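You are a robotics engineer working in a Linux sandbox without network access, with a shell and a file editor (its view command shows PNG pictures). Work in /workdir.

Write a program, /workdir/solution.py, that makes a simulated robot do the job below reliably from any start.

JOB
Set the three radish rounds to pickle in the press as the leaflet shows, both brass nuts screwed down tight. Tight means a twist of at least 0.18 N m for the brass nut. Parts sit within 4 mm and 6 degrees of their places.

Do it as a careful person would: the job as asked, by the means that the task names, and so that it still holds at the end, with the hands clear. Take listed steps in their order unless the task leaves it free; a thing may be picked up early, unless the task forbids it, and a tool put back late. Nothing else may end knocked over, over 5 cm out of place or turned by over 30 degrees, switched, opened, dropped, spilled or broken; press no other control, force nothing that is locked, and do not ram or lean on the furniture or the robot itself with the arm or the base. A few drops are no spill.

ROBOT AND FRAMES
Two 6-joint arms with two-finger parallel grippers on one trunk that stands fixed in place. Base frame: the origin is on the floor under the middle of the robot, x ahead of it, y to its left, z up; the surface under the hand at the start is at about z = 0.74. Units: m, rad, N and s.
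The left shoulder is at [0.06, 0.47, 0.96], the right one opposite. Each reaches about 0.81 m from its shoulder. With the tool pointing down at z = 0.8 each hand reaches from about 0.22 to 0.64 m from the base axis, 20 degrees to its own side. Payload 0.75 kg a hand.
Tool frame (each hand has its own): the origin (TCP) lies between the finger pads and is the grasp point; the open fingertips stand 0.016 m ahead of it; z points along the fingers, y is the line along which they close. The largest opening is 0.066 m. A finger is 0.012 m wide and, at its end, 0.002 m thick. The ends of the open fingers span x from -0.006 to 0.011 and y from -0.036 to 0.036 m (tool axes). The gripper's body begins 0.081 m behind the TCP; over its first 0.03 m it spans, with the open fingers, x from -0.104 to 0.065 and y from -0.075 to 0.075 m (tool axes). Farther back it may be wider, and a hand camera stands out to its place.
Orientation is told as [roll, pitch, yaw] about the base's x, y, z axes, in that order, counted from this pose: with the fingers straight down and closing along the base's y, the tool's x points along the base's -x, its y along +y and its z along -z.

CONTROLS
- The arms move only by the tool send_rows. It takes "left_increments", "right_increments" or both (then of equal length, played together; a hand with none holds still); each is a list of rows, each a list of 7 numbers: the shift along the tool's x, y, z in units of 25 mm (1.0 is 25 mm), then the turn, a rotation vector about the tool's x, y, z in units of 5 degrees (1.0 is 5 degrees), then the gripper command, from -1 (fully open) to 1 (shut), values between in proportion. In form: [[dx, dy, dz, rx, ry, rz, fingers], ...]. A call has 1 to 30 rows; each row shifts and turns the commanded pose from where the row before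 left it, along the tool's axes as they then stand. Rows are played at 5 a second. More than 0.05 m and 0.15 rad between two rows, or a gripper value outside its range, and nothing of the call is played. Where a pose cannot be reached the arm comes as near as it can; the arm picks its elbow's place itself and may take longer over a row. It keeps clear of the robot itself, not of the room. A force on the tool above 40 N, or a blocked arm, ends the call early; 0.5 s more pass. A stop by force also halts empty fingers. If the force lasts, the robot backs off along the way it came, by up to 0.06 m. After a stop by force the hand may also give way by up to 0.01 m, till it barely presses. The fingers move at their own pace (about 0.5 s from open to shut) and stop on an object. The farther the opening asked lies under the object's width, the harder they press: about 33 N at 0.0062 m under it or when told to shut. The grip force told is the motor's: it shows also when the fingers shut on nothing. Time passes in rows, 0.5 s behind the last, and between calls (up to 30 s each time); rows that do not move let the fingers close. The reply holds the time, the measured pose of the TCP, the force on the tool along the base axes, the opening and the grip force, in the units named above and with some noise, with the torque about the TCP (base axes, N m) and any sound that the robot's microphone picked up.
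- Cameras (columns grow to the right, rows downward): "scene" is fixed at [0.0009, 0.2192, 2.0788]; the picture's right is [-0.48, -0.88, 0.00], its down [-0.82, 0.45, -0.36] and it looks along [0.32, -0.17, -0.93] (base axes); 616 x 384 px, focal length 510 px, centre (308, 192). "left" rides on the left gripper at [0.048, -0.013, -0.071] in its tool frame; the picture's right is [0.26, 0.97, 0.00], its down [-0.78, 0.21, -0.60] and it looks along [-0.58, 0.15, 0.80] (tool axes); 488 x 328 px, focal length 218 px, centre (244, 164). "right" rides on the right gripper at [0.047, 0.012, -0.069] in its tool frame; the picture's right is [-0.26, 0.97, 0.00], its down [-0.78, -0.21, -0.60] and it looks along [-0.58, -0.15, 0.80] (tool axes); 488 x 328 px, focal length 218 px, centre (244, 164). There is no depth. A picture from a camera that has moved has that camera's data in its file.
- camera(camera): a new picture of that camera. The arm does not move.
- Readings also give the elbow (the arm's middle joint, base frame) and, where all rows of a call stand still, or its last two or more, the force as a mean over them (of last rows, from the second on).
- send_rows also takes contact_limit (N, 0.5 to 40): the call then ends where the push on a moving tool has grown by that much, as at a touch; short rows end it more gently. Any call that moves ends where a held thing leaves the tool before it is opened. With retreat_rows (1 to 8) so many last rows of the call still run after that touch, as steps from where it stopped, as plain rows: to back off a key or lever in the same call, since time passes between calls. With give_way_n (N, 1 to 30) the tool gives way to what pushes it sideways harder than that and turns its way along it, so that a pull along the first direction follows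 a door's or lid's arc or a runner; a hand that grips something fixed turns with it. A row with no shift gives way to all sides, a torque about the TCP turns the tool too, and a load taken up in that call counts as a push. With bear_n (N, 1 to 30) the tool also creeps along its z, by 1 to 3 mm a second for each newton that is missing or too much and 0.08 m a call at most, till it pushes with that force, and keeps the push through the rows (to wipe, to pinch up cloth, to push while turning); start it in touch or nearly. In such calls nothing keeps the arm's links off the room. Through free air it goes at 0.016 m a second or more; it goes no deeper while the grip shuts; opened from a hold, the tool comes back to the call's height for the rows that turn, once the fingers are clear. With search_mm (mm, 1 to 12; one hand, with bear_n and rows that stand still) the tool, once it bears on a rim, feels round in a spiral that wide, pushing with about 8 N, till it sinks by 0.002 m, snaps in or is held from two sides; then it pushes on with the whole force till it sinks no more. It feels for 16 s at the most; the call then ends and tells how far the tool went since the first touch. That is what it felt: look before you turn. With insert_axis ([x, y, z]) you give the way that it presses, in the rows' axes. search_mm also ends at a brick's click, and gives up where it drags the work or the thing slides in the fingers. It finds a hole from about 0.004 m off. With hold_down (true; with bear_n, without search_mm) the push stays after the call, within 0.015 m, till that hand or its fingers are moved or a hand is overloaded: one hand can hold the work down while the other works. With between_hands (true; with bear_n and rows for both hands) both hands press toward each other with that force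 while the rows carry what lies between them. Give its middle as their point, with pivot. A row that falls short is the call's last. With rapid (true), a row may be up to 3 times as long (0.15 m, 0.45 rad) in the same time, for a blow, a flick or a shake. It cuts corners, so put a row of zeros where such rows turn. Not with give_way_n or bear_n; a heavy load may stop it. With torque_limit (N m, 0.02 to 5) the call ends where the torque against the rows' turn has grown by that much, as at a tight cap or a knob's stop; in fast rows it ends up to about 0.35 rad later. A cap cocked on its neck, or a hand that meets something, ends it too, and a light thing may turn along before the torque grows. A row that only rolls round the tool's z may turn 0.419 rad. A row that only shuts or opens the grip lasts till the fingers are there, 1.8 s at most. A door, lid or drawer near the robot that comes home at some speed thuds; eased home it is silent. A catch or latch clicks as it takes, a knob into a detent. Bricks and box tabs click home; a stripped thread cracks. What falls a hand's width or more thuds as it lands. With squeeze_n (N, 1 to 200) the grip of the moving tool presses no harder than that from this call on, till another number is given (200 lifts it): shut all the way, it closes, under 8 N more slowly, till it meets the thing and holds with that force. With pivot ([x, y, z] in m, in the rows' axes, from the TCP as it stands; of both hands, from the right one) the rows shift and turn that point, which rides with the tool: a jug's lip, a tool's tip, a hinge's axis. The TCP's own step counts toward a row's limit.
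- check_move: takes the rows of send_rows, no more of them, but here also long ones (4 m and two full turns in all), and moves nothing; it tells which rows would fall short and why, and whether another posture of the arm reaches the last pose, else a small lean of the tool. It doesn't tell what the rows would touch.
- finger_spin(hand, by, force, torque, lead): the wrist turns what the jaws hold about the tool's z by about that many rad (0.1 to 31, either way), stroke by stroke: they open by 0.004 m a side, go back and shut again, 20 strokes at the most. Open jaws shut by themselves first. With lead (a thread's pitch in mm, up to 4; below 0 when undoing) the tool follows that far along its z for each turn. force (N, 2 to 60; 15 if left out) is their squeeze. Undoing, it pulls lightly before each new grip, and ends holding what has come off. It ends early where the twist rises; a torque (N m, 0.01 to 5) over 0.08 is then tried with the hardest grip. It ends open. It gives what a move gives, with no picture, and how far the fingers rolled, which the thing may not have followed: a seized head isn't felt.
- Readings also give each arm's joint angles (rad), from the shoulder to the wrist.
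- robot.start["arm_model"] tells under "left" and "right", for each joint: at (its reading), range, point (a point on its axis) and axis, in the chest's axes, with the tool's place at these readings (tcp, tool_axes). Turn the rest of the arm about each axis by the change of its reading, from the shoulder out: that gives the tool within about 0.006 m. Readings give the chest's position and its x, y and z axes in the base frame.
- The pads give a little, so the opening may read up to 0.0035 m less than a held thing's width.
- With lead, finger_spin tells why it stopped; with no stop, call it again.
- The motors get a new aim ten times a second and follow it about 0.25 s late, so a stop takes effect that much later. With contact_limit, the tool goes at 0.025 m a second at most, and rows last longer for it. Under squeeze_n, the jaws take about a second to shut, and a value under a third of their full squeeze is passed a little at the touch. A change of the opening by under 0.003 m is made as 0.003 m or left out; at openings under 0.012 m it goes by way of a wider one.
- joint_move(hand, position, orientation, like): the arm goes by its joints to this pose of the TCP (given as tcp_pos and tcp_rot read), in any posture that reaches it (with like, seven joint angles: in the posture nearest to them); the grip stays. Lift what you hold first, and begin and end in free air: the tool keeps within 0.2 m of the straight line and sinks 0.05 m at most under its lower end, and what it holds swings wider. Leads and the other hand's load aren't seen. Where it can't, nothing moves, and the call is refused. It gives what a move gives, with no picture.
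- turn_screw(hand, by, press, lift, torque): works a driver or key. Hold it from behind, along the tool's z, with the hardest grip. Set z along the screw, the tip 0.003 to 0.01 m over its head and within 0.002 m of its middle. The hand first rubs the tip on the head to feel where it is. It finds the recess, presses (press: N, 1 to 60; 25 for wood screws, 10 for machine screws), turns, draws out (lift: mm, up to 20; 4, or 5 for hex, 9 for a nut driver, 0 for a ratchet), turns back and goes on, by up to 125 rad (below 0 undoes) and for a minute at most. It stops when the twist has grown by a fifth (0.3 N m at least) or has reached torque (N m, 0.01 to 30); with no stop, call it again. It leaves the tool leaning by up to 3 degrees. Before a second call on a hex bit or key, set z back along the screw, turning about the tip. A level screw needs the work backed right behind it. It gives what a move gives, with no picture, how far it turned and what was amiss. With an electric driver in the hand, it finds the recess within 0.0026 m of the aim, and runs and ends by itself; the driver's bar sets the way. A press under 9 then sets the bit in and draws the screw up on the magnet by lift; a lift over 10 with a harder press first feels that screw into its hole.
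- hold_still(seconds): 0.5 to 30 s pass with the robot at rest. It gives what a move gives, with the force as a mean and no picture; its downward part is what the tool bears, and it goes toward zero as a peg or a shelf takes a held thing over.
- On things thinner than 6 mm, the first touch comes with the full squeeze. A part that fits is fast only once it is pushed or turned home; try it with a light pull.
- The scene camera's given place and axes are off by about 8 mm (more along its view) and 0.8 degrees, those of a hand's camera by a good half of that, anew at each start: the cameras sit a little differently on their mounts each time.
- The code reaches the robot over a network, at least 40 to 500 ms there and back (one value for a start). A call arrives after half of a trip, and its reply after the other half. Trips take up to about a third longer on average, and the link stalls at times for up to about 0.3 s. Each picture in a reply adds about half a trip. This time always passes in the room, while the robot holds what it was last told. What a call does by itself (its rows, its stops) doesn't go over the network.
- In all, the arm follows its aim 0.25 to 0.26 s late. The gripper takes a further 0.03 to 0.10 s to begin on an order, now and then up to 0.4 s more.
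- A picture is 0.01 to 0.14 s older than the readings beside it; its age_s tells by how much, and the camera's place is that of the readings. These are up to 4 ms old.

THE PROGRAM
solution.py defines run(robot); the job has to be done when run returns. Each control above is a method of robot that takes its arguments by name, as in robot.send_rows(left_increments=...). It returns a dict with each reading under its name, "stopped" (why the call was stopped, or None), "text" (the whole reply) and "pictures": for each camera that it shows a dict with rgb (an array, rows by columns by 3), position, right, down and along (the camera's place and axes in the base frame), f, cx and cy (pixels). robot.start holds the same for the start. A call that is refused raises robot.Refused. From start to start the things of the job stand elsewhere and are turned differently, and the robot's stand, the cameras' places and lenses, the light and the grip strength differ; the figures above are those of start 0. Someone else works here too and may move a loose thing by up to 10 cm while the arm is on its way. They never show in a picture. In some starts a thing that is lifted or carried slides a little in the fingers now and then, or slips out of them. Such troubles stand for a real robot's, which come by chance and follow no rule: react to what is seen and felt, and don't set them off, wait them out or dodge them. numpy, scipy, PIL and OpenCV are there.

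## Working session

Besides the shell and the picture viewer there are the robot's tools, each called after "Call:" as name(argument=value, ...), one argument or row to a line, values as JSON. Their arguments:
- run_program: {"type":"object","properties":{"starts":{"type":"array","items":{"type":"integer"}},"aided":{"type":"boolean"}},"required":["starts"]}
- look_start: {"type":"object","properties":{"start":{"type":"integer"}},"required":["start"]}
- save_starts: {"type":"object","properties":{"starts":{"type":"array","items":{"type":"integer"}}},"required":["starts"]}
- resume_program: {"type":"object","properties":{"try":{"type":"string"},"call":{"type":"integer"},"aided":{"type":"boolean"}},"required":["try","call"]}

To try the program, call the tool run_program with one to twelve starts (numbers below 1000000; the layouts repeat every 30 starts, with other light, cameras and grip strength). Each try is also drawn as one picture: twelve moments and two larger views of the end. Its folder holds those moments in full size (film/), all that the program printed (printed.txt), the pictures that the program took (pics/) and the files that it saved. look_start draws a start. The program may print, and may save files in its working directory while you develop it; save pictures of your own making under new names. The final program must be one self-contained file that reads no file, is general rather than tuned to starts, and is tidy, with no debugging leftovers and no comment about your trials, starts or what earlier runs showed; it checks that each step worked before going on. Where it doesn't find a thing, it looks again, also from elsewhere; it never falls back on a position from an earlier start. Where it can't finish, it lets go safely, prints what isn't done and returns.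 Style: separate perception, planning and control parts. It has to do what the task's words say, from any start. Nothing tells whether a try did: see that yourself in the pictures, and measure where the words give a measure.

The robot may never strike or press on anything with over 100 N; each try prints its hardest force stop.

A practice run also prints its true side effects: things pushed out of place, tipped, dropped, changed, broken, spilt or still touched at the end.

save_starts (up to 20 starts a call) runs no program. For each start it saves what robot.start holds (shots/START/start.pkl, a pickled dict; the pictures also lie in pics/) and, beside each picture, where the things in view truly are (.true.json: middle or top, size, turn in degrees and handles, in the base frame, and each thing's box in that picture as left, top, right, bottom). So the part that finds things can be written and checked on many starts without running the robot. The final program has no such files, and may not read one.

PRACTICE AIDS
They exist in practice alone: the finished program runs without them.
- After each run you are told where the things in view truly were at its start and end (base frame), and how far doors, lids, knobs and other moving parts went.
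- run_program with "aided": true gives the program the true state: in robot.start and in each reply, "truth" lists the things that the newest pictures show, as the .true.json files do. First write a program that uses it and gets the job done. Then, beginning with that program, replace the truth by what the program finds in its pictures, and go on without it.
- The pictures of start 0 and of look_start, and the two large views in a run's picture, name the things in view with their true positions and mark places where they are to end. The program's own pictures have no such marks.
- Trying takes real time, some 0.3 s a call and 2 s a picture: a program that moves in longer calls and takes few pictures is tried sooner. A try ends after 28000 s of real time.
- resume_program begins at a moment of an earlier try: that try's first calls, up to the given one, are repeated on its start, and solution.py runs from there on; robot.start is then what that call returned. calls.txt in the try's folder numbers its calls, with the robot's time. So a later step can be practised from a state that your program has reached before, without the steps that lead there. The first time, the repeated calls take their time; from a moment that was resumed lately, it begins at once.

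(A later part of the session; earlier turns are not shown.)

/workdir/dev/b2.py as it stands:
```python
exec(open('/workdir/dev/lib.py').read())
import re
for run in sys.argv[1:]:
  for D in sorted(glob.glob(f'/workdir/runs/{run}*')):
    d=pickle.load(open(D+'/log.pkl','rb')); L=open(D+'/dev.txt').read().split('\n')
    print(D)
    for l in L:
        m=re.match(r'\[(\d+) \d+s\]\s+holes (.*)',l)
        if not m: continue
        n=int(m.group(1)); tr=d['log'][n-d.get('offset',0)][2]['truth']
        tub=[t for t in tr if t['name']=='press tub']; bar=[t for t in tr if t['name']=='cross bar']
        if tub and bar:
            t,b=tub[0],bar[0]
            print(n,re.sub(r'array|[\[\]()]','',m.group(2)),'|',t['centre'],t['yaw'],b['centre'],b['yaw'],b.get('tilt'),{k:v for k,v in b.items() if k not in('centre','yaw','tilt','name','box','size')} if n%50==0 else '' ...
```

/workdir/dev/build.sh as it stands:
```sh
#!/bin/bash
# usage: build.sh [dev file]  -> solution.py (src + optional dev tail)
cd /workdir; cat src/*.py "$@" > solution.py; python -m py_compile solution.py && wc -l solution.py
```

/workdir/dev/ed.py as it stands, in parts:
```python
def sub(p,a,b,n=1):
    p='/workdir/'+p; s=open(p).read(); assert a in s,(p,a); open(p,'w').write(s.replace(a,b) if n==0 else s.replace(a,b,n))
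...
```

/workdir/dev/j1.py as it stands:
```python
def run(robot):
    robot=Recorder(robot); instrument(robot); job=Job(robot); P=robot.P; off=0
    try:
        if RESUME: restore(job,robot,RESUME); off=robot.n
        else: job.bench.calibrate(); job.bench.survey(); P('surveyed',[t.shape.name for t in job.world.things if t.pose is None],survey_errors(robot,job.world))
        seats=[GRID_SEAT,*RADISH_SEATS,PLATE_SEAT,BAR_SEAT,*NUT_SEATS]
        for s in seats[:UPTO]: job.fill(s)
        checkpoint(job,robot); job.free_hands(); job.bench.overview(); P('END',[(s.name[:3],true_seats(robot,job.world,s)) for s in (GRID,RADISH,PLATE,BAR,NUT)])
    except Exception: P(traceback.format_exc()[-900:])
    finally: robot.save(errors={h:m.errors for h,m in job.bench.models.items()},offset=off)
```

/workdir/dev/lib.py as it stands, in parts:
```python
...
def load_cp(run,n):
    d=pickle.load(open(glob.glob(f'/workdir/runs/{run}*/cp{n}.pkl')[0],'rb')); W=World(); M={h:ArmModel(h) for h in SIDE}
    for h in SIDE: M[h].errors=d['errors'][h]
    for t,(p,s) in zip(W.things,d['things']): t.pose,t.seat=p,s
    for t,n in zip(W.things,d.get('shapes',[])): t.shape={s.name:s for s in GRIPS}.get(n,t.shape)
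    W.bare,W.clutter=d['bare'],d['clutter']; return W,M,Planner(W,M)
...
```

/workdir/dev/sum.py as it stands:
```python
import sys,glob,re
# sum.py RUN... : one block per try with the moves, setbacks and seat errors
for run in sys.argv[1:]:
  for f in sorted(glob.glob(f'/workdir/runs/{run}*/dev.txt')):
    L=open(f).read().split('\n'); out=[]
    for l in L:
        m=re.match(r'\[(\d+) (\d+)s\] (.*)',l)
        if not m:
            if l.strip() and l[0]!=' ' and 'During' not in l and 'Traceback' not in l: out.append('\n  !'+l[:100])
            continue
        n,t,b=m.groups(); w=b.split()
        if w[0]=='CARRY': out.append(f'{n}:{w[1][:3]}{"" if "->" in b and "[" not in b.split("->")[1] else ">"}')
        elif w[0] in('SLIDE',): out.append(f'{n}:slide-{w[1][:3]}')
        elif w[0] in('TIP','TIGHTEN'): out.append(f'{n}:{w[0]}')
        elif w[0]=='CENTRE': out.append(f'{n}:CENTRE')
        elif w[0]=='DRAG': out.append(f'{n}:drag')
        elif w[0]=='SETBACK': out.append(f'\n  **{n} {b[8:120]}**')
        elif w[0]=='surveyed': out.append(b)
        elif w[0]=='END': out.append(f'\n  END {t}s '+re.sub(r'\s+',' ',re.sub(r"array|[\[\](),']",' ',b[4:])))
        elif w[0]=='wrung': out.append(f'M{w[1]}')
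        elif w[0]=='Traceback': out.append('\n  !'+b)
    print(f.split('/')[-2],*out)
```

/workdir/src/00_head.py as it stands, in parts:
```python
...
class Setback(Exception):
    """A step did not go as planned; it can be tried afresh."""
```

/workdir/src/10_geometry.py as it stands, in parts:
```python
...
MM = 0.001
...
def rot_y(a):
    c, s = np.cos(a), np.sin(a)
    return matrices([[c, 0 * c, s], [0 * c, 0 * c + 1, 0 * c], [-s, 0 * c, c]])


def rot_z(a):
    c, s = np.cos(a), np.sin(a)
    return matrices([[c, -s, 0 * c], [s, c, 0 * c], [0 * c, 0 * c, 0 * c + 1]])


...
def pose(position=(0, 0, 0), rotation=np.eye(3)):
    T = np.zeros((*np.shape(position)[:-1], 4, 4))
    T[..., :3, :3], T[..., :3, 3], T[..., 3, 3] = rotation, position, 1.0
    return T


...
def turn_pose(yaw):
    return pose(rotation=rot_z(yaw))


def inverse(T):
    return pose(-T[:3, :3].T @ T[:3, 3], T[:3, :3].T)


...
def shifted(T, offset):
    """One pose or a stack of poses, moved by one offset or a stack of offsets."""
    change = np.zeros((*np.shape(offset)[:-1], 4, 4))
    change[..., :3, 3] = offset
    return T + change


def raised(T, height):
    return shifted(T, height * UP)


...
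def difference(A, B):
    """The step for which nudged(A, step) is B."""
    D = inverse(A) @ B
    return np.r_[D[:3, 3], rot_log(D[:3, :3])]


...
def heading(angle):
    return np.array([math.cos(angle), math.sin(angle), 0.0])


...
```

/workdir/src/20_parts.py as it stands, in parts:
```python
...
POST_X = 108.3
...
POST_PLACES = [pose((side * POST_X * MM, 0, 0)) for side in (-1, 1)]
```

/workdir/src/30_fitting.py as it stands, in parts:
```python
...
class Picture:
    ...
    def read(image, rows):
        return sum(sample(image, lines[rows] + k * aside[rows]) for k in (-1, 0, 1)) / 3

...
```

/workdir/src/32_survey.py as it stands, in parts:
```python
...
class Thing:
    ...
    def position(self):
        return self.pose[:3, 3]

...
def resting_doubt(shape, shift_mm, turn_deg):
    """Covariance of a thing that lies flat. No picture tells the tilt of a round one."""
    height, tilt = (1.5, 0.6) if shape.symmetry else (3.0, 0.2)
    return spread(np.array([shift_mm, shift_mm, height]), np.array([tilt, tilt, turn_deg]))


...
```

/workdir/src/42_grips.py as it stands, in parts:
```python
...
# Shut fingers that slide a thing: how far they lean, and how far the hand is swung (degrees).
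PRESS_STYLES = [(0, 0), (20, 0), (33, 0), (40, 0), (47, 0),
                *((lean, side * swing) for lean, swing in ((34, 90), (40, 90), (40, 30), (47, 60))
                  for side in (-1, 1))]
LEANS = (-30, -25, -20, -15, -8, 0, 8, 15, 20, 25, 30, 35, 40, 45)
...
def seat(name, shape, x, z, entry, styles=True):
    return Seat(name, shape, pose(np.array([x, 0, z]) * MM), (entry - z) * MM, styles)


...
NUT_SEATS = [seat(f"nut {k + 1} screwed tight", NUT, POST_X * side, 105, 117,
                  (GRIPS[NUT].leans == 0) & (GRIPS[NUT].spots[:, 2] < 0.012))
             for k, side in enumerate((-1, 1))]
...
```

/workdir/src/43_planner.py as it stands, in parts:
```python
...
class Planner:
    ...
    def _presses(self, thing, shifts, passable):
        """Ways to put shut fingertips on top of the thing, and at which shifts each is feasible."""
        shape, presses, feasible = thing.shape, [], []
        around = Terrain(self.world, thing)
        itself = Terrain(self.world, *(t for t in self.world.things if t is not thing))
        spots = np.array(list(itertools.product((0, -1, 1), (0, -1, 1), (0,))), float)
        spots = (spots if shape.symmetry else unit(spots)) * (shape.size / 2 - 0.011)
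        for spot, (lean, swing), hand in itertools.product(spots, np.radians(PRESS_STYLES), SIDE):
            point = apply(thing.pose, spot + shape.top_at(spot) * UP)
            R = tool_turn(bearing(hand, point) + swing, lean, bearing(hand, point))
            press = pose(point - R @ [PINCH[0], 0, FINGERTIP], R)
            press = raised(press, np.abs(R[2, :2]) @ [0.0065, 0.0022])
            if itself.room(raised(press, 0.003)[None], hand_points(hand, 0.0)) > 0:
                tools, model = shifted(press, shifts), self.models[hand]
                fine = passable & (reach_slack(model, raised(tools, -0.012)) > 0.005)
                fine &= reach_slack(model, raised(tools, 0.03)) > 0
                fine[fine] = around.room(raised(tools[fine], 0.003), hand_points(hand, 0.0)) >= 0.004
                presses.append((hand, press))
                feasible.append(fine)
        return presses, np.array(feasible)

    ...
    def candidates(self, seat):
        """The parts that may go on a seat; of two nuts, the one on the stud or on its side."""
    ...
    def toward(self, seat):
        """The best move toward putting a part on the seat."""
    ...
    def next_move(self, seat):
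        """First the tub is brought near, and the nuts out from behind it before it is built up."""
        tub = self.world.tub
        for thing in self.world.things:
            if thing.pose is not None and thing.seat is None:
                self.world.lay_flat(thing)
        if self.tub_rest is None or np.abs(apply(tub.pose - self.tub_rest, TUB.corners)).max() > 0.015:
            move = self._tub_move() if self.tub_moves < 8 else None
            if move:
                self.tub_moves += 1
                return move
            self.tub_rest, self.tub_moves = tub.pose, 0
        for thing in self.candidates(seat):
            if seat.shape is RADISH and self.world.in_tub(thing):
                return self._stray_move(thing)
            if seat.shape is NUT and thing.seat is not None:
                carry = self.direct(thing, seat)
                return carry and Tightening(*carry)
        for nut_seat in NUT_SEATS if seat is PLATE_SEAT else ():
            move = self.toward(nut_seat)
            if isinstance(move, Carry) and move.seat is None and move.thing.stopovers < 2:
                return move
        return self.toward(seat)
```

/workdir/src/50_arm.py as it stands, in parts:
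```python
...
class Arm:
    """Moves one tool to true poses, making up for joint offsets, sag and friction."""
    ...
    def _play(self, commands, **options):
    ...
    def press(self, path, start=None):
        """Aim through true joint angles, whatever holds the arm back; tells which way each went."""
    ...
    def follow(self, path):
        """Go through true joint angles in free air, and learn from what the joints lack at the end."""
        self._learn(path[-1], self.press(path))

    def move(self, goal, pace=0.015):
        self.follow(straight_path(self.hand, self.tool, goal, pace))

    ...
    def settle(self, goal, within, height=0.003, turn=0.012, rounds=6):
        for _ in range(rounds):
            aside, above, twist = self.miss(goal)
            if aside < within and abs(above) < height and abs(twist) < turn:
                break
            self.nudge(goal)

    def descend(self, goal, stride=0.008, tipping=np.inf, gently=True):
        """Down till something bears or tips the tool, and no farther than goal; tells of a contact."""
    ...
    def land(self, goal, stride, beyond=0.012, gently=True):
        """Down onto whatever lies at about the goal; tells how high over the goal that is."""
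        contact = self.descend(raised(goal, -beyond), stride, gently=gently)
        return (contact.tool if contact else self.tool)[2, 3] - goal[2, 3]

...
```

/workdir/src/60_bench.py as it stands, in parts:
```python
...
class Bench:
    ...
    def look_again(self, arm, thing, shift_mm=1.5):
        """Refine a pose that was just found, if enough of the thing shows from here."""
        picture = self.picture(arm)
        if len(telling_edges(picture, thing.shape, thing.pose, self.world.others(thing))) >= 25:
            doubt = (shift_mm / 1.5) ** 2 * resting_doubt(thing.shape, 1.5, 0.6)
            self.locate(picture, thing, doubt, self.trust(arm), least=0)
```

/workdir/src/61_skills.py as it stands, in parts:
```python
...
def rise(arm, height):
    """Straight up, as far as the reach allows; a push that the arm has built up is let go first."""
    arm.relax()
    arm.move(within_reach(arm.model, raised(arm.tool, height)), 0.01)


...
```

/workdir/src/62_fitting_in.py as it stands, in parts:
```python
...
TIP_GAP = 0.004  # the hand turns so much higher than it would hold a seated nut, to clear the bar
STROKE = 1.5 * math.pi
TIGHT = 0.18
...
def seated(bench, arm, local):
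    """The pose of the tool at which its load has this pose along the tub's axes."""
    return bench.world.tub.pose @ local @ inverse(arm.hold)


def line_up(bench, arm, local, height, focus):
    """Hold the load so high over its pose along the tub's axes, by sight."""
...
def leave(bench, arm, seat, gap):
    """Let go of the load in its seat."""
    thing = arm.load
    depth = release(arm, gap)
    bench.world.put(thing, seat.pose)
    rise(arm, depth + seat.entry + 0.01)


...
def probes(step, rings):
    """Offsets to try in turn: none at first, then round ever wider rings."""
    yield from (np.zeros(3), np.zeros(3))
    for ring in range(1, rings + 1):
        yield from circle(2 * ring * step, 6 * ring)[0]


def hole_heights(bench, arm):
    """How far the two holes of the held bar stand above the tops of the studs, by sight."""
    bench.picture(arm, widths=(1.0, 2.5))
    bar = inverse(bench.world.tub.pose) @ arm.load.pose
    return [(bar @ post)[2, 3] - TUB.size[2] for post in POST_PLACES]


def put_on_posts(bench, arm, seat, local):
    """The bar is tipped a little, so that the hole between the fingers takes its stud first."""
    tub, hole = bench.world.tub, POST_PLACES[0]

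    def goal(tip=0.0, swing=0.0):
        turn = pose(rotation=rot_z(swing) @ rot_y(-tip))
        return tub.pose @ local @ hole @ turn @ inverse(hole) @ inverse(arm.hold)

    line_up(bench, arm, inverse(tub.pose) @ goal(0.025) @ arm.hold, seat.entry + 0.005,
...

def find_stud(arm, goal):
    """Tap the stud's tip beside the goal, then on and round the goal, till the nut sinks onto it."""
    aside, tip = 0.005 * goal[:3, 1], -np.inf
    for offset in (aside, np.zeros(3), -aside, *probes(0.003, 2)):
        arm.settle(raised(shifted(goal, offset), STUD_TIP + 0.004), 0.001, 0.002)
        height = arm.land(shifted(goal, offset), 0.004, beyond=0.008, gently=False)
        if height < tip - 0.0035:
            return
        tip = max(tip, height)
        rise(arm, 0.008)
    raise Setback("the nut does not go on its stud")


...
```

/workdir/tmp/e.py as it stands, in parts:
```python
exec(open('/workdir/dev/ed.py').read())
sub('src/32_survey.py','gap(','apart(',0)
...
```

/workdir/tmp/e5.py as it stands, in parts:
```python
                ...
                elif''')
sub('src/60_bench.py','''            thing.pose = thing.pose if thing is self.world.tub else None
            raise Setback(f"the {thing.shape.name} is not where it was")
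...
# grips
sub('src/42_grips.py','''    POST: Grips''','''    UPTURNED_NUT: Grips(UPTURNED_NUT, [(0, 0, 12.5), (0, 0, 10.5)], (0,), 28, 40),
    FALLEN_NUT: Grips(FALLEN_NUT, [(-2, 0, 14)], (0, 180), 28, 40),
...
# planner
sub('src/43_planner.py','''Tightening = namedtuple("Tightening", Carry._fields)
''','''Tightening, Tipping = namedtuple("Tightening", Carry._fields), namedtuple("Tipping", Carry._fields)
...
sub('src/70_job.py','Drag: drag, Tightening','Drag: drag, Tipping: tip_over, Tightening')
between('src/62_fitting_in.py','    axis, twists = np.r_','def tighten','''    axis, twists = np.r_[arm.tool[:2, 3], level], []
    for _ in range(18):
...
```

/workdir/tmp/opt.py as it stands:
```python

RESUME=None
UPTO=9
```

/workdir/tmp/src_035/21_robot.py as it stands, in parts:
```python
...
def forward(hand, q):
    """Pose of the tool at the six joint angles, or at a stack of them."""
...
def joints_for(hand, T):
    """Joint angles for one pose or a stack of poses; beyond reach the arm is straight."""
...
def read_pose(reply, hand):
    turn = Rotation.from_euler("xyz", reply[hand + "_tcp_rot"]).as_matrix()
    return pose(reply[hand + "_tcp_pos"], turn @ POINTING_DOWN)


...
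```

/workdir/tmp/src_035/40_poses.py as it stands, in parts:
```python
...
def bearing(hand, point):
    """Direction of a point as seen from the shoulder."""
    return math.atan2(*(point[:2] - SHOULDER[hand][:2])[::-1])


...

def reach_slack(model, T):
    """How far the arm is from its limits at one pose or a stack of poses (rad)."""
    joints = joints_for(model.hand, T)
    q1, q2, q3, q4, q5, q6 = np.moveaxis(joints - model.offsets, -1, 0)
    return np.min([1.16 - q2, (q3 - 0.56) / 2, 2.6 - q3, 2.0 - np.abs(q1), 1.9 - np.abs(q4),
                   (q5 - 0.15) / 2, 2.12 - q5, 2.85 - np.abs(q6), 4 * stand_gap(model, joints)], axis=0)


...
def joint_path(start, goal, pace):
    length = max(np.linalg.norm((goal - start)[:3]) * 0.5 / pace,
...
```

```bash
cd /workdir && cp -r src tmp/src_046 && python - <<'E'
exec(open('/workdir/dev/ed.py').read())
p='src/62_fitting_in.py'
s=open(p).read()
a=s.index('def put_on_posts'); b=s.index('def find_stud')
new='''def bar_goal(bench, arm, local, height, tip=0.0, swing=0.0):
    """The pose of the tool with the bar so high over its seat, tipped and swung about its near hole."""
    turn = POST_PLACES[0] @ pose(rotation=rot_z(swing) @ rot_y(-tip)) @ inverse(POST_PLACES[0])
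    return raised(seated(bench, arm, local @ turn), height)


def onto_near_stud(bench, arm, seat, local):
    """Lower the tipped bar on and round the stud; tells the pose at which its hole has taken it."""
    for offset in probes(0.002, 2):
        goal = bar_goal(bench, arm, shifted(local, offset), seat.entry, BAR_TIP)
        arm.settle(raised(goal, 0.005), 0.001, turn=0.005)
        arm.descend(raised(goal, -BAR_DIP), stride=0.006)
        if hole_heights(bench, arm)[0] < -0.005:
            return shifted(local, offset)
        rise(arm, 0.008)
    raise Setback("the bar does not go on the first post")


def onto_far_stud(bench, arm, seat, local):
    """While the far end rests on its stud, it is swung to and fro and borne down on at once."""
    sweeps = [(0.016, 0.0), (0.028, 0.0), (0.022, 0.001), (-0.022, -0.001)]
    near, far = hole_heights(bench, arm)
    while far > -0.005:
        if not sweeps or reach_slack(arm.model, arm.tool) < -0.02:
            raise Setback("the bar does not go on the second post")
        width, along = sweeps.pop(0)
        tips = np.linspace((far - near) / (2 * POST_X * MM), 0.01, 24)
        swings = width * np.sin(np.linspace(0, 2 * math.pi, len(tips)))
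        arm.press([joints_for(arm.hand, bar_goal(bench, arm, shifted(local, [along, 0, 0]),
                                                 seat.entry - BAR_DIP, *turn))
                   for turn in zip(tips, swings)])
        near, far = hole_heights(bench, arm)


def put_on_posts(bench, arm, seat, local):
    """The hole between the fingers takes its stud first. A bar that fails leaves the way it came."""
    tipped_bar = inverse(bench.world.tub.pose) @ bar_goal(bench, arm, local, 0.0, BAR_TIP) @ arm.hold
    line_up(bench, arm, tipped_bar, seat.entry + 0.005, raised(local @ POST_PLACES[0], seat.entry))
    clear = raised(arm.tool, 0.005)
    try:
        local = onto_near_stud(bench, arm, seat, local)
        onto_far_stud(bench, arm, seat, local)
        if arm.land(seated(bench, arm, local), 0.006) > 0.005:
            raise Setback("the bar does not come down on the plate")
    except Setback:
        arm.move(clear, 0.006)
        raise
    leave(bench, arm, seat, 0.014)


'''
s=s[:a]+new+s[b:]
s=s.replace('''STROKE = 1.5 * math.pi''','''BAR_TIP, BAR_DIP = 0.025, 0.013  # how far the bar is tipped, and goes down on its first stud
STROKE = 1.5 * math.pi''')
open(p,'w').write(s)
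sub('src/60_bench.py','''        """Refine a pose that was just found, if enough of the thing shows from here."""''','''        """Refine a pose that was just found, if enough of the thing shows from here.

        Past a load too little shows to tell the thing's turn.
        """''')
sub('src/60_bench.py','resting_doubt(thing.shape, 1.5, 0.6)','resting_doubt(thing.shape, 1.5, 0.03 if arm.load else 0.6)')
sub('src/42_grips.py','''PRESS_STYLES = [(0, 0), (20, 0), (33, 0), (40, 0), (47, 0),
                *((lean, side * swing) for lean, swing in ((34, 90), (40, 90), (40, 30), (47, 60))
                  for side in (-1, 1))]''','''PRESS_STYLES = [(0, 0), (20, 0), (33, 0), (40, 0), (47, 0),
                *((lean, side * swing) for lean, swing in ((34, 90), (40, 90), (40, 30), (47, 60), (51, 20))
                  for side in (-1, 1))]''')
sub('src/43_planner.py','raised(tools, -0.012)) > 0.005','raised(tools, -0.006)) > 0.005')
sub('src/43_planner.py','''            if isinstance(move, Carry) and move.seat is None and move.thing.stopovers < 2:''','''            if move and (isinstance(move, Slide) or move.seat is None) and move.thing.stopovers < 2:''')
E
cat > /tmp/q.py <<'E'
exec(open('/workdir/dev/lib.py').read())
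for n in (340,463):
    W,M,P=load_cp('046_start19',n)
    s=NUT_SEATS[1]
    for k in range(4):
        t0=time.time(); c=P.candidates(s); m=P.toward(s); print(n,s.name,c[0].position.round(3),type(m).__name__,m and (m.hand,getattr(m,'merit',None),getattr(m,'shift',None)),isinstance(m,Slide) and math.degrees(math.acos(-m.press[2,2])),time.time()-t0)
        if not isinstance(m,Slide): break
        m.thing.pose=shifted(m.thing.pose,m.shift)
    W,M,P=load_cp('046_start19',n)
    th=P.candidates(s)[0]
    for back in np.arange(0,.03,.003):
        T=th.pose; th.pose=shifted(T,-back*heading(bearing('right',th.position)))
        pr,fe=P._presses(th,np.zeros((1,3)),np.ones(1,bool)); print(round(back,3),fe.sum(),end='; '); th.pose=T
E
python /tmp/q.py
```

```text
340 nut 2 screwed tight [ 0.67 -0.05  0.74] NoneType None False 2.7931103706359863
0.0 0; 0.003 5; 0.006 11; 0.009 21; 0.012 27; 0.015 22; 0.018 28; 0.021 42; 0.024 52; 0.027 51; 463 nut 2 screwed tight [ 0.67 -0.05  0.74] NoneType None False 3.0494179725646973
0.0 0; 0.003 5; 0.006 11; 0.009 21; 0.012 27; 0.015 22; 0.018 26; 0.021 36; 0.024 43; 0.027 42; 
```

```bash
cd /workdir && cat > dev/k2.py <<'E'

def run(robot):
    T0=read_pose(robot.start,'right')
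    for q2 in (1.15,1.165,1.175,1.19,1.2,1.21,1.23):
        T=forward('right',np.array([.58,q2,.85,0,.3,0])); s=difference(T0,T)
        r=robot.check_move(right_increments=[[*map(float,s[:3]/.025),*map(float,np.degrees(s[3:])/5),-1.0]])
        print(q2,r['text'][:260].replace('\n',' '))
E
dev/build.sh dev/k2.py
```

```text
2528 solution.py
```

Call:
run_program(
  starts=[19],
  aided=true,
)

```text
start 19: the program ran to its end; ended at 1 s after 7 calls; force stops 0; side effects: none; picture: runs/047_start19/film.png
truly, at the start (base frame, m): radish round middle [0.413, 0.375, 0.751], turned -175.0 degrees; radish round middle [0.43, -0.032, 0.757], turned 136.0 degrees; radish round middle [0.358, -0.056, 0.751], turned 156.0 degrees; press tub middle [0.554, 0.092, 0.799], turned -92.0 degrees; drain grid middle [0.517, 0.275, 0.751], turned 0.0 degrees; pressing plate middle [0.686, 0.072, 0.76], turned -88.0 degrees; cross bar middle [0.523, -0.201, 0.748], turned -97.0 degrees; brass nut middle [0.608, -0.086, 0.749], turned 154.0 degrees; brass nut middle [0.388, -0.16, 0.749], turned -161.0 degrees; small cutting board middle [0.41, -0.003, 0.743], turned -81.0 degrees
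truly, at the end (base frame, m): radish round middle [0.413, 0.375, 0.751], turned -175.0 degrees; radish round middle [0.43, -0.032, 0.757], turned 136.0 degrees; radish round middle [0.358, -0.056, 0.751], turned 156.0 degrees; press tub middle [0.554, 0.092, 0.799], turned -92.0 degrees; drain grid middle [0.517, 0.275, 0.751], turned 0.0 degrees; pressing plate middle [0.686, 0.072, 0.76], turned -88.0 degrees; cross bar middle [0.523, -0.201, 0.748], turned -97.0 degrees; brass nut middle [0.608, -0.086, 0.749], turned 154.0 degrees; brass nut middle [0.388, -0.16, 0.749], turned -161.0 degrees; small cutting board middle [0.41, -0.003, 0.743], turned -81.0 degrees
1.15 every row is in reach
1.165 every row is in reach
1.175 every row is in reach
1.19 every row is in reach
1.2 every row is in reach
1.21 every row is in reach
1.23 every row is in reach
```

```bash
cd /workdir && cat > dev/k2.py <<'E'

def run(robot):
    arm=Arm(robot,'right')
    arm.follow(joint_path(arm.true_joints,np.array([.45,.9,.6,0,.7,0]),.03))
    for q2 in (1.12,1.15,1.17,1.19,1.21,1.23,1.25,1.28):
        try: arm._play([forward('right',np.array([.45,q2,.6,0,.4,0]))]*2)
        except Setback as e: print(e)
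        print(q2,arm.reply['right_joint angles'],arm.reply['right_tcp_pos'],arm.reply['text'][:100].replace('\n',' '))
E
dev/build.sh dev/k2.py
```

```text
2529 solution.py
```

Call:
run_program(
  starts=[19],
  aided=true,
)

```text
start 19: the program ran to its end; ended at 13 s after 9 calls; force stops 0; side effects: none; picture: runs/048_start19/film.png
truly, at the start (base frame, m): radish round middle [0.413, 0.375, 0.751], turned -175.0 degrees; radish round middle [0.43, -0.032, 0.757], turned 136.0 degrees; radish round middle [0.358, -0.056, 0.751], turned 156.0 degrees; press tub middle [0.554, 0.092, 0.799], turned -92.0 degrees; drain grid middle [0.517, 0.275, 0.751], turned 0.0 degrees; pressing plate middle [0.686, 0.072, 0.76], turned -88.0 degrees; cross bar middle [0.523, -0.201, 0.748], turned -97.0 degrees; brass nut middle [0.608, -0.086, 0.749], turned 154.0 degrees; brass nut middle [0.388, -0.16, 0.749], turned -161.0 degrees; small cutting board middle [0.41, -0.003, 0.743], turned -81.0 degrees
truly, at the end (base frame, m): radish round middle [0.413, 0.375, 0.751], turned -175.0 degrees; radish round middle [0.43, -0.032, 0.757], turned 136.0 degrees; radish round middle [0.358, -0.056, 0.751], turned 156.0 degrees; press tub middle [0.554, 0.092, 0.799], turned -92.0 degrees; drain grid middle [0.517, 0.275, 0.751], turned 0.0 degrees; pressing plate middle [0.686, 0.072, 0.76], turned -88.0 degrees; cross bar middle [0.523, -0.201, 0.748], turned -97.0 degrees; brass nut middle [0.608, -0.086, 0.749], turned 154.0 degrees; brass nut middle [0.388, -0.16, 0.749], turned -161.0 degrees; leaflet middle [0.849, 0.144, 0.873], turned -90.0 degrees; fan guard middle [0.657, -0.445, 0.774], turned -90.0 degrees; small cutting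 board middle [0.41, -0.003, 0.743], turned -81.0 degrees; thumb nut middle [0.487, -0.51, 0.75], turned -90.0 degrees
1.12 [0.449, 1.115, 0.0, 0.611, 0.016, 0.41, -0.002] [0.7449, -0.1386, 0.8855] t: 5.2 left_tcp_pos: [0.3168, 0.1574, 1.0758] left_tcp_rot: [0.012, 0.014, -0.003] left_ft_force: [0
1.15 [0.449, 1.152, 0.0, 0.597, 0.017, 0.412, -0.002] [0.7435, -0.1392, 0.8634] t: 6.3 left_tcp_pos: [0.3168, 0.1573, 1.0759] left_tcp_rot: [0.012, 0.014, -0.003] left_ft_force: [-
1.17 [0.449, 1.175, 0.0, 0.592, 0.009, 0.415, -0.002] [0.7419, -0.1404, 0.8475] t: 7.4 left_tcp_pos: [0.3168, 0.1573, 1.0759] left_tcp_rot: [0.012, 0.014, -0.003] left_ft_force: [-
1.19 [0.449, 1.194, 0.0, 0.595, 0.014, 0.41, 0.0] [0.7401, -0.141, 0.8336] t: 8.5 left_tcp_pos: [0.3168, 0.1573, 1.0759] left_tcp_rot: [0.012, 0.014, -0.003] left_ft_force: [0
1.21 [0.449, 1.215, 0.0, 0.592, 0.003, 0.414, 0.003] [0.7381, -0.1428, 0.8178] t: 9.7 left_tcp_pos: [0.3168, 0.1573, 1.0759] left_tcp_rot: [0.012, 0.014, -0.003] left_ft_force: [-
1.23 [0.449, 1.227, 0.0, 0.599, 0.005, 0.401, 0.003] [0.7366, -0.1436, 0.8082] t: 10.8 left_tcp_pos: [0.3167, 0.1573, 1.0759] left_tcp_rot: [0.012, 0.014, -0.003] left_ft_force: [
the right arm stopped short (None)
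1.25 [0.45, 1.232, 0.0, 0.602, 0.003, 0.401, 0.005] [0.7351, -0.144, 0.8024] t: 11.7 left_tcp_pos: [0.3167, 0.1573, 1.0759] left_tcp_rot: [0.012, 0.014, -0.003] left_ft_force: [
the right arm stopped short (None)
1.28 [0.45, 1.229, 0.0, 0.635, 0.003, 0.386, 0.005] [0.731, -0.1458, 0.7923] t: 12.7 left_tcp_pos: [0.3167, 0.1573, 1.0759] left_tcp_rot: [0.012, 0.014, -0.003] left_ft_force: [
```

```bash
cd /workdir && python - <<'E'
exec(open('/workdir/dev/ed.py').read())
sub('src/40_poses.py','''def reach_slack(model, T):
    """How far the arm is from its limits at one pose or a stack of poses (rad)."""''','''def reach_slack(model, T, lowest_shoulder=1.16):
    """How far the arm is from its limits at one pose or a stack of poses (rad)."""''')
sub('src/40_poses.py','np.min([1.16 - q2,','np.min([lowest_shoulder - q2,')
sub('src/43_planner.py','raised(tools, -0.006)) > 0.005','raised(tools, -0.012), 1.205) > 0.005')
E
python /tmp/q.py; cd dev; timeout 560 python p1.py "range(18,30)"
```

```text
340 nut 2 screwed tight [ 0.67 -0.05  0.74] Slide ('right', None, array([-0.03, -0.05,  0.  ])) 47.0 3.267832040786743
340 nut 2 screwed tight [ 0.64 -0.1   0.74] Carry ('right', np.float64(3.5240147613089157), None) False 5.2463929653167725
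0.0 13; 0.003 21; 0.006 25; 0.009 27; 0.012 27; 0.015 40; 0.018 57; 0.021 54; 0.024 50; 0.027 54; 463 nut 2 screwed tight [ 0.67 -0.05  0.74] Slide ('right', None, array([-0.03, -0.05,  0.  ])) 47.0 5.323172330856323
463 nut 2 screwed tight [ 0.64 -0.1   0.74] Carry ('right', np.float64(3.5241077431856302), None) False 5.078085422515869
0.0 13; 0.003 21; 0.006 25; 0.009 27; 0.012 27; 0.015 35; 0.018 48; 0.021 45; 0.024 41; 0.027 42; 18 dragL-8[-8 41] dragR-8[-16   0] griL-25(4.8) radR20(3.7) radR-8(4.1) rad>R-8(3.4) radL-8(4.1) nut>R-20(3.4) slide-plaR34[-7 -3] plaR-30(4.8) barR0(4.2) nutR0(4.6) nutL0(4.5) 12s
19 slide-cutL20[-3  0] rad>R-8(4.2) bar>R0(4.3) dragR30[-55 -84] dragL-8[-44   2] griL-25(4.8) radL20(2.8) radR-8(3.7) rad>R0(3.5) radL-8(4.1) nut>R40(2.9) slide-plaL33[-8 12] plaL25(5.0) barR0(4.2) nutR0(4.5) nutL0(4.5) 29s
20 slide-cutL0[-2  0] dragL-8[-22  22] dragR-8[-20   0] griL20(4.3) radR20(3.7) radR-8(4.1) rad>R-8(3.3) radL-8(4.1) nut>R20(3.5) pla>R45(2.8) plaR-25(4.9) barR0(4.2) nutR0(4.6) nutL0(4.5) 12s
21 gri>L-8(4.1) dragL-15[-22  72] dragR-8[-16   0] griL-15(4.3) radR20(3.7) radR-8(4.1) radL-20(3.5) nut>R0(3.6) slide-plaR20[-4  0] plaR-30(4.6) barR0(4.2) nutR0(4.6) nutL0(4.5) 10s
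22 dragL-8[-22  22] dragR-8[-20   0] griL-25(4.8) radR20(3.7) radR-8(4.1) rad>R-8(3.5) radL-8(4.1) nut>R25(3.5) slide-plaR34[ -4 -12] plaR25(5.0) barR0(4.2) nutR0(4.6) nutL0(4.5) 12s
23 griL-15(4.3) radL-8(3.7) radR-8(4.1) radL-8(4.1) nut>R0(3.7) slide-plaL33[-1  7] plaL25(5.0) barR0(4.3) nutR0(4.6) nutL0(4.6) 10s
24 dragL-20[-36  52] griL-15(4.3) radR-20(2.7) rad>R0(3.5) radR-8(4.1) rad>L0(3.5) radL-8(4.1) nut>R-8(3.6) slide-plaR34[-6 -4] plaR-20(5.0) barR0(4.2) nutR0(4.6) nutL0(4.5) 24s
25 bar>R-30(3.7) dragR-20[-47 -62] dragL-8[-24   1] griL-25(4.8) radL20(3.7) rad>R0(3.5) radR-8(4.1) radL-8(4.1) nut>R0(3.7) slide-plaL20[-4  2] plaL-20(5.0) barR8(4.2) nut>R15(3.8) nutR0(4.6) nutL0(4.6) 25s
26 dragL-8[-15  31] dragR8[-23  -1] griL-15(4.3) radR20(3.7) radR-8(4.1) radL-25(3.6) nut>R-8(3.6) slide-plaR40[0 7] slide-plaL33[-3 15] plaL25(5.0) barR0(4.2) nutR0(4.6) nutL0(4.5) 12s
27 rad>R0(4.3) dragR20[-35 -79] dragL-8[-31   1] griL-15(4.3) radR20(3.7) radR-8(4.1) radL-8(4.1) nut>R-8(3.6) slide-plaL33[-6  2] plaL-20(5.0) barR8(3.3) nutR0(3.6) nutL0(4.5) 13s
28 slide-cutL0[-3  0] dragR-15[-41 -12] dragL-8[-35   1] griL-15(4.3) radL20(2.9) radR-8(3.7) rad>R15(3.3) radL-8(4.1) nut>R-15(3.8) nut>R20(3.6) slide-plaL33[-7  3] plaL25(5.0) barR0(4.2) nutR0(4.5) nutL0(4.4) 18s
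29 dragL-8[-15  12] dragR8[-14   0] griL-15(4.3) radR20(3.7) rad>R0(3.5) radR-8(4.1) rad>L0(3.5) radL-8(4.1) nut>R-8(3.4) slide-plaR34[-4 -8] plaR-30(4.8) barR25(4.1) nutR0(4.6) nutL0(4.5) 17s
```

```bash
cd /workdir && cat > dev/inj.py <<'E'

import os
_START=int(os.getcwd().split('start')[-1]) if 'start' in os.getcwd() else -1
_YAWERR={20:-0.9,22:0.9,23:-1.3}.get(_START,0)
_old_near=onto_near_stud
def onto_near_stud(bench,arm,seat,local):
    hole=local@POST_PLACES[0]; tub=bench.world.tub
    tub.pose=tub.pose@hole@turn_pose(math.radians(_YAWERR))@inverse(hole)
    return _old_near(bench,arm,seat,local)
E
printf "\nRESUME=None\nUPTO=9\n" > tmp/opt.py; dev/build.sh dev/rec.py tmp/opt.py dev/inj.py dev/j1.py
```

```text
2637 solution.py
```

Call:
run_program(
  starts=[19,20,22,23],
  aided=true,
)

```text
start 19: the program ran to its end; ended at 1207 s after 644 calls; force stops 0; side effects: none; picture: runs/049_start19/film.png
truly, at the start (base frame, m): radish round middle [0.413, 0.375, 0.751], turned -175.0 degrees; radish round middle [0.43, -0.032, 0.757], turned 136.0 degrees; radish round middle [0.358, -0.056, 0.751], turned 156.0 degrees; press tub middle [0.554, 0.092, 0.799], turned -92.0 degrees; drain grid middle [0.517, 0.275, 0.751], turned 0.0 degrees; pressing plate middle [0.686, 0.072, 0.76], turned -88.0 degrees; cross bar middle [0.523, -0.201, 0.748], turned -97.0 degrees; brass nut middle [0.608, -0.086, 0.749], turned 154.0 degrees; brass nut middle [0.388, -0.16, 0.749], turned -161.0 degrees; small cutting board middle [0.41, -0.003, 0.743], turned -81.0 degrees
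truly, at the end (base frame, m): press tub middle [0.485, -0.001, 0.799], turned -93.0 degrees; drain grid middle [0.487, 0.0, 0.774], turned 87.0 degrees; pressing plate middle [0.486, 0.0, 0.809], turned -92.0 degrees; cross bar middle [0.486, -0.002, 0.838], turned 87.0 degrees; brass nut middle [0.49, 0.107, 0.855], turned 88.0 degrees; brass nut middle [0.48, -0.109, 0.855], turned -62.0 degrees; short post middle [0.417, 0.662, 0.771], turned -90.0 degrees; short post middle [0.462, 0.662, 0.771], turned -90.0 degrees; medium post middle [0.507, 0.662, 0.791], turned -90.0 degrees; thumb nut middle [0.487, -0.51, 0.75], turned -90.0 degrees; medium post middle [0.552, 0.662, 0.791], turned -90.0 degrees; noodle chute middle [0.547, 0.588, 0.764], turned -180.0 degrees; thumb nut middle [0.487, -0.43, 0.75], turned -90.0 degrees; noodle chute middle [0.547, 0.518, 0.764], turned -180.0 degrees; tall post middle [0.597, 0.662, 0.811], turned -90.0 degrees; post rack middle [0.552, 0.662, 0.751], turned -90.0 degrees

start 20: the program ran to its end; ended at 1069 s after 641 calls; force stops 0; side effects: none; picture: runs/049_start20/film.png
truly, at the start (base frame, m): radish round middle [0.31, 0.076, 0.751], turned -2.0 degrees; radish round middle [0.38, -0.069, 0.757], turned -95.0 degrees; radish round middle [0.3, -0.163, 0.751], turned -57.0 degrees; press tub middle [0.497, -0.03, 0.799], turned -90.0 degrees; drain grid middle [0.59, 0.23, 0.751], turned 143.0 degrees; pressing plate middle [0.637, -0.073, 0.76], turned 70.0 degrees; cross bar middle [0.438, -0.236, 0.748], turned -176.0 degrees; brass nut middle [0.531, -0.301, 0.749], turned -55.0 degrees; brass nut middle [0.635, -0.216, 0.749], turned -113.0 degrees; small cutting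 board middle [0.38, -0.069, 0.743], turned -95.0 degrees; thumb nut middle [0.437, -0.53, 0.75], turned -90.0 degrees
truly, at the end (base frame, m): press tub middle [0.462, 0.003, 0.799], turned -90.0 degrees; drain grid middle [0.463, 0.004, 0.774], turned 90.0 degrees; pressing plate middle [0.463, 0.004, 0.809], turned 90.0 degrees; cross bar middle [0.462, 0.004, 0.838], turned -91.0 degrees; brass nut middle [0.462, -0.105, 0.855], turned -154.0 degrees; brass nut middle [0.463, 0.111, 0.855], turned -152.0 degrees; short post middle [0.367, 0.562, 0.771], turned -90.0 degrees; short post middle [0.412, 0.562, 0.771], turned -90.0 degrees; medium post middle [0.457, 0.562, 0.791], turned -90.0 degrees; thumb nut middle [0.437, -0.61, 0.75], turned -90.0 degrees; thumb nut middle [0.437, -0.53, 0.75], turned -90.0 degrees; medium post middle [0.502, 0.562, 0.791], turned -90.0 degrees; tall post middle [0.547, 0.562, 0.811], turned -90.0 degrees; post rack middle [0.502, 0.562, 0.751], turned -90.0 degrees; noodle chute middle [0.497, 0.488, 0.764], turned 180.0 degrees; tall post middle [0.592, 0.562, 0.811], turned -90.0 degrees

start 22: the program ran to its end; ended at 1156 s after 657 calls; force stops 0; side effects: none; picture: runs/049_start22/film.png
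truly, at the start (base frame, m): radish round middle [0.338, 0.057, 0.757], turned -158.0 degrees; radish round middle [0.311, -0.044, 0.755], turned 93.0 degrees; radish round middle [0.321, -0.238, 0.751], turned 122.0 degrees; press tub middle [0.497, -0.03, 0.799], turned -90.0 degrees; drain grid middle [0.597, 0.205, 0.751], turned -63.0 degrees; pressing plate middle [0.624, -0.003, 0.76], turned -95.0 degrees; cross bar middle [0.497, -0.257, 0.748], turned -12.0 degrees; brass nut middle [0.478, -0.346, 0.749], turned 23.0 degrees; brass nut middle [0.659, -0.21, 0.749], turned 134.0 degrees; small cutting board middle [0.338, 0.019, 0.743], turned -73.0 degrees; noodle chute middle [0.497, 0.348, 0.764], turned -180.0 degrees; noodle chute middle [0.497, 0.418, 0.764], turned -180.0 degrees; thumb nut middle [0.437, -0.53, 0.75], turned -90.0 degrees
truly, at the end (base frame, m): press tub middle [0.468, -0.007, 0.799], turned -93.0 degrees; drain grid middle [0.47, -0.007, 0.774], turned -93.0 degrees; pressing plate middle [0.469, -0.008, 0.809], turned -94.0 degrees; cross bar middle [0.468, -0.007, 0.838], turned 87.0 degrees; brass nut middle [0.462, -0.115, 0.855], turned 178.0 degrees; brass nut middle [0.479, 0.073, 0.86], turned -126.0 degrees; small cutting board middle [0.339, 0.019, 0.743], turned -73.0 degrees; thumb nut middle [0.437, -0.61, 0.75], turned -90.0 degrees; noodle chute middle [0.497, 0.348, 0.764], turned -180.0 degrees; leaflet middle [0.803, -0.023, 0.873], turned -93.0 degrees; thumb nut middle [0.437, -0.53, 0.75], turned -90.0 degrees; noodle chute middle [0.497, 0.418, 0.764], turned -180.0 degrees; fan guard middle [0.607, -0.545, 0.774], turned -90.0 degrees
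Starting the step afresh: the nut is not where it was.
Starting the step afresh: the nut is not between the fingers.
Starting the step afresh: the fingers did not close on the part.
Starting the step afresh: no way is seen to get nut 2 screwed tight.
Starting the step afresh: the nut is not where it was.

start 23: the program ran to its end; ended at 918 s after 515 calls; force stops 0; side effects: none; picture: runs/049_start23/film.png
truly, at the start (base frame, m): radish round middle [0.334, 0.198, 0.751], turned 147.0 degrees; radish round middle [0.313, -0.04, 0.757], turned 166.0 degrees; radish round middle [0.306, 0.042, 0.757], turned 98.0 degrees; press tub middle [0.451, 0.005, 0.799], turned -91.0 degrees; drain grid middle [0.473, 0.216, 0.751], turned 3.0 degrees; pressing plate middle [0.573, 0.028, 0.76], turned -89.0 degrees; cross bar middle [0.452, -0.177, 0.748], turned -1.0 degrees; brass nut middle [0.329, -0.248, 0.749], turned -33.0 degrees; brass nut middle [0.269, -0.196, 0.749], turned 123.0 degrees; small cutting board middle [0.297, -0.037, 0.743], turned -89.0 degrees; noodle chute middle [0.447, 0.398, 0.764], turned -180.0 degrees; noodle chute middle [0.447, 0.468, 0.764], turned -180.0 degrees
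truly, at the end (base frame, m): press tub middle [0.45, 0.005, 0.799], turned -92.0 degrees; drain grid middle [0.451, 0.004, 0.774], turned 88.0 degrees; pressing plate middle [0.451, 0.003, 0.809], turned -92.0 degrees; cross bar middle [0.45, 0.006, 0.838], turned 88.0 degrees; brass nut middle [0.447, -0.103, 0.855], turned 84.0 degrees; brass nut middle [0.453, 0.113, 0.855], turned -167.0 degrees; short post middle [0.317, 0.612, 0.771], turned -90.0 degrees; medium post middle [0.407, 0.612, 0.791], turned -90.0 degrees; short post middle [0.362, 0.612, 0.771], turned -90.0 degrees; medium post middle [0.452, 0.612, 0.791], turned -90.0 degrees; thumb nut middle [0.387, -0.56, 0.75], turned -90.0 degrees; tall post middle [0.497, 0.612, 0.811], turned -90.0 degrees; noodle chute middle [0.447, 0.538, 0.764], turned -180.0 degrees; thumb nut middle [0.387, -0.48, 0.75], turned -90.0 degrees; post rack middle [0.452, 0.612, 0.751], turned -90.0 degrees; tall post middle [0.542, 0.612, 0.811], turned -90.0 degrees
```

```bash
cd /workdir; python dev/sum.py 049; python dev/b2.py 049
```

```text
049_start19 surveyed [] [8, -1, 8, 10, 8, 7, 6, 7, 9, 7] 24:slide-cut 42:bar> 69:drag 89:drag 113:gri 156:rad 206:rad 246:rad> 273:rad 316:nut> 343:slide-pla 366:pla 402:bar 435:nut M0.33 518:nut M0.04 M0.33 
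  END 1207s  gri 1.1 -1.9 22.5 0 rad pla 1.1 -0.9 49. 0 bar -0.9 -1.1 90. 0 nut 108.1 0.7 107.2 0 -108.1 -0.7 107.2 0 
049_start20 surveyed [] [7, -1, 6, 8, 6, 5, 6, 4, 7, 9] 25:slide-cut 43:drag 63:drag 91:gri 129:rad 169:CENTRE 186:rad 224:rad> 251:rad 295:nut> 323:slide-pla 341:pla 379:bar 415:nut M0.24 M0.25 537:nut M0.34 
  END 1069s  gri 1. -1. 22.5 0 rad pla 1. -1. 49. 0 bar 1. 0. 90. 0 nut -108. 0. 107.2 0 108. -1. 107.2 0 
049_start22 surveyed [] [6, -1, 9, 8, 6, 3, 1, 3, 7, 8] 25:drag 45:drag 68:gri 109:rad 149:rad 196:rad> 220:rad 258:nut> 
  **264 the nut is not where it was** 269:nut> 295:slide-pla 313:pla 353:bar 393:nut M0.05 M0.32 507:nut 
  **567 the nut is not between the fingers** 574:TIGHTEN 
  **583 the fingers did not close on the part** 
  **590 no way is seen to get nut 2 screwed tight** 619:nut> 
  **622 the nut is not where it was** 655:nut> 
  **657 the nut does not lie as was thought** 
  !<run_path>.Setback: the nut does not lie as was thought 
  !AssertionError
049_start23 surveyed [] [6, -1, 6, 8, 7, 4, 2, 2, 8, 6] 25:gri 68:rad 108:rad 148:rad 188:nut> 213:slide-pla 232:pla 269:bar 310:nut M0.36 409:nut M0.38 
  END 918s  gri -1. -1. 22.5 0 rad pla -2. -1.1 49. 0 bar 1. 0. 90. 0 nut -108. -0.8 107.2 0 108. 0.8 107.2 0 
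/workdir/runs/049_start19
426 -12.1  -6.7 -108. ,    0.4, 108.5,  -0.3 | [0.485, -0.002, 0.799] -93.0 [0.486, -0.002, 0.858] 87.0 1 
427 -12.1  -6.9 -108.1,    0.4, 108.5,  -0.3 | [0.485, -0.002, 0.799] -93.0 [0.486, -0.002, 0.858] 87.0 1 
/workdir/runs/049_start20
405 -10.9  -0.4 -108. ,    0.8, 108.3,   1.6 | [0.46, 0.002, 0.799] -91.0 [0.46, 0.002, 0.861] -91.0 3 
406 -10.8  -0.5 -108. ,    0.8, 108.3,   1.6 | [0.46, 0.002, 0.799] -91.0 [0.46, 0.002, 0.861] -91.0 3 
408 -15.6 -12.4 -109.2,    1. , 107.3,   2.7 | [0.46, 0.002, 0.799] -91.0 [0.46, 0.002, 0.853] -91.0 1 
/workdir/runs/049_start22
380 -12.4   3.1 -106.8,   -0.1, 109.3,   0.5 | [0.466, -0.006, 0.799] -91.0 [0.464, -0.006, 0.862] 90.0 3 
381 -12.4   2.8 -106.9,   -0.1, 109.2,   0.4 | [0.466, -0.006, 0.799] -91.0 [0.464, -0.006, 0.862] 90.0 3 
383 -13.8  -4.4 -108.4,   -1. , 107.9,  -3.1 | [0.466, -0.006, 0.799] -91.0 [0.466, -0.007, 0.859] 89.0 2 
385 -15.  -27.8 -108.7,    0.1, 107.5,  -2.5 | [0.466, -0.006, 0.799] -91.0 [0.465, -0.007, 0.847] 89.0 4 
/workdir/runs/049_start23
298 -9.2 -0.9 -107.6,   -0.8, 108.8,  -0.5 | [0.451, 0.005, 0.799] -91.0 [0.454, 0.006, 0.863] 88.0 2 
299 -9.3 -0.9 -107.6,   -0.8, 108.8,  -0.6 | [0.451, 0.005, 0.799] -91.0 [0.454, 0.006, 0.863] 88.0 2 
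301 -12.4  -0.8 -108.3,    0.5, 108. ,   0.2 | [0.451, 0.005, 0.799] -91.0 [0.453, 0.005, 0.861] 88.0 3 
303 -14.3 -10.3 -109.3,    1.4, 107.2,   5.6 | [0.451, 0.005, 0.799] -91.0 [0.45, 0.005, 0.855] 89.0 1 
```

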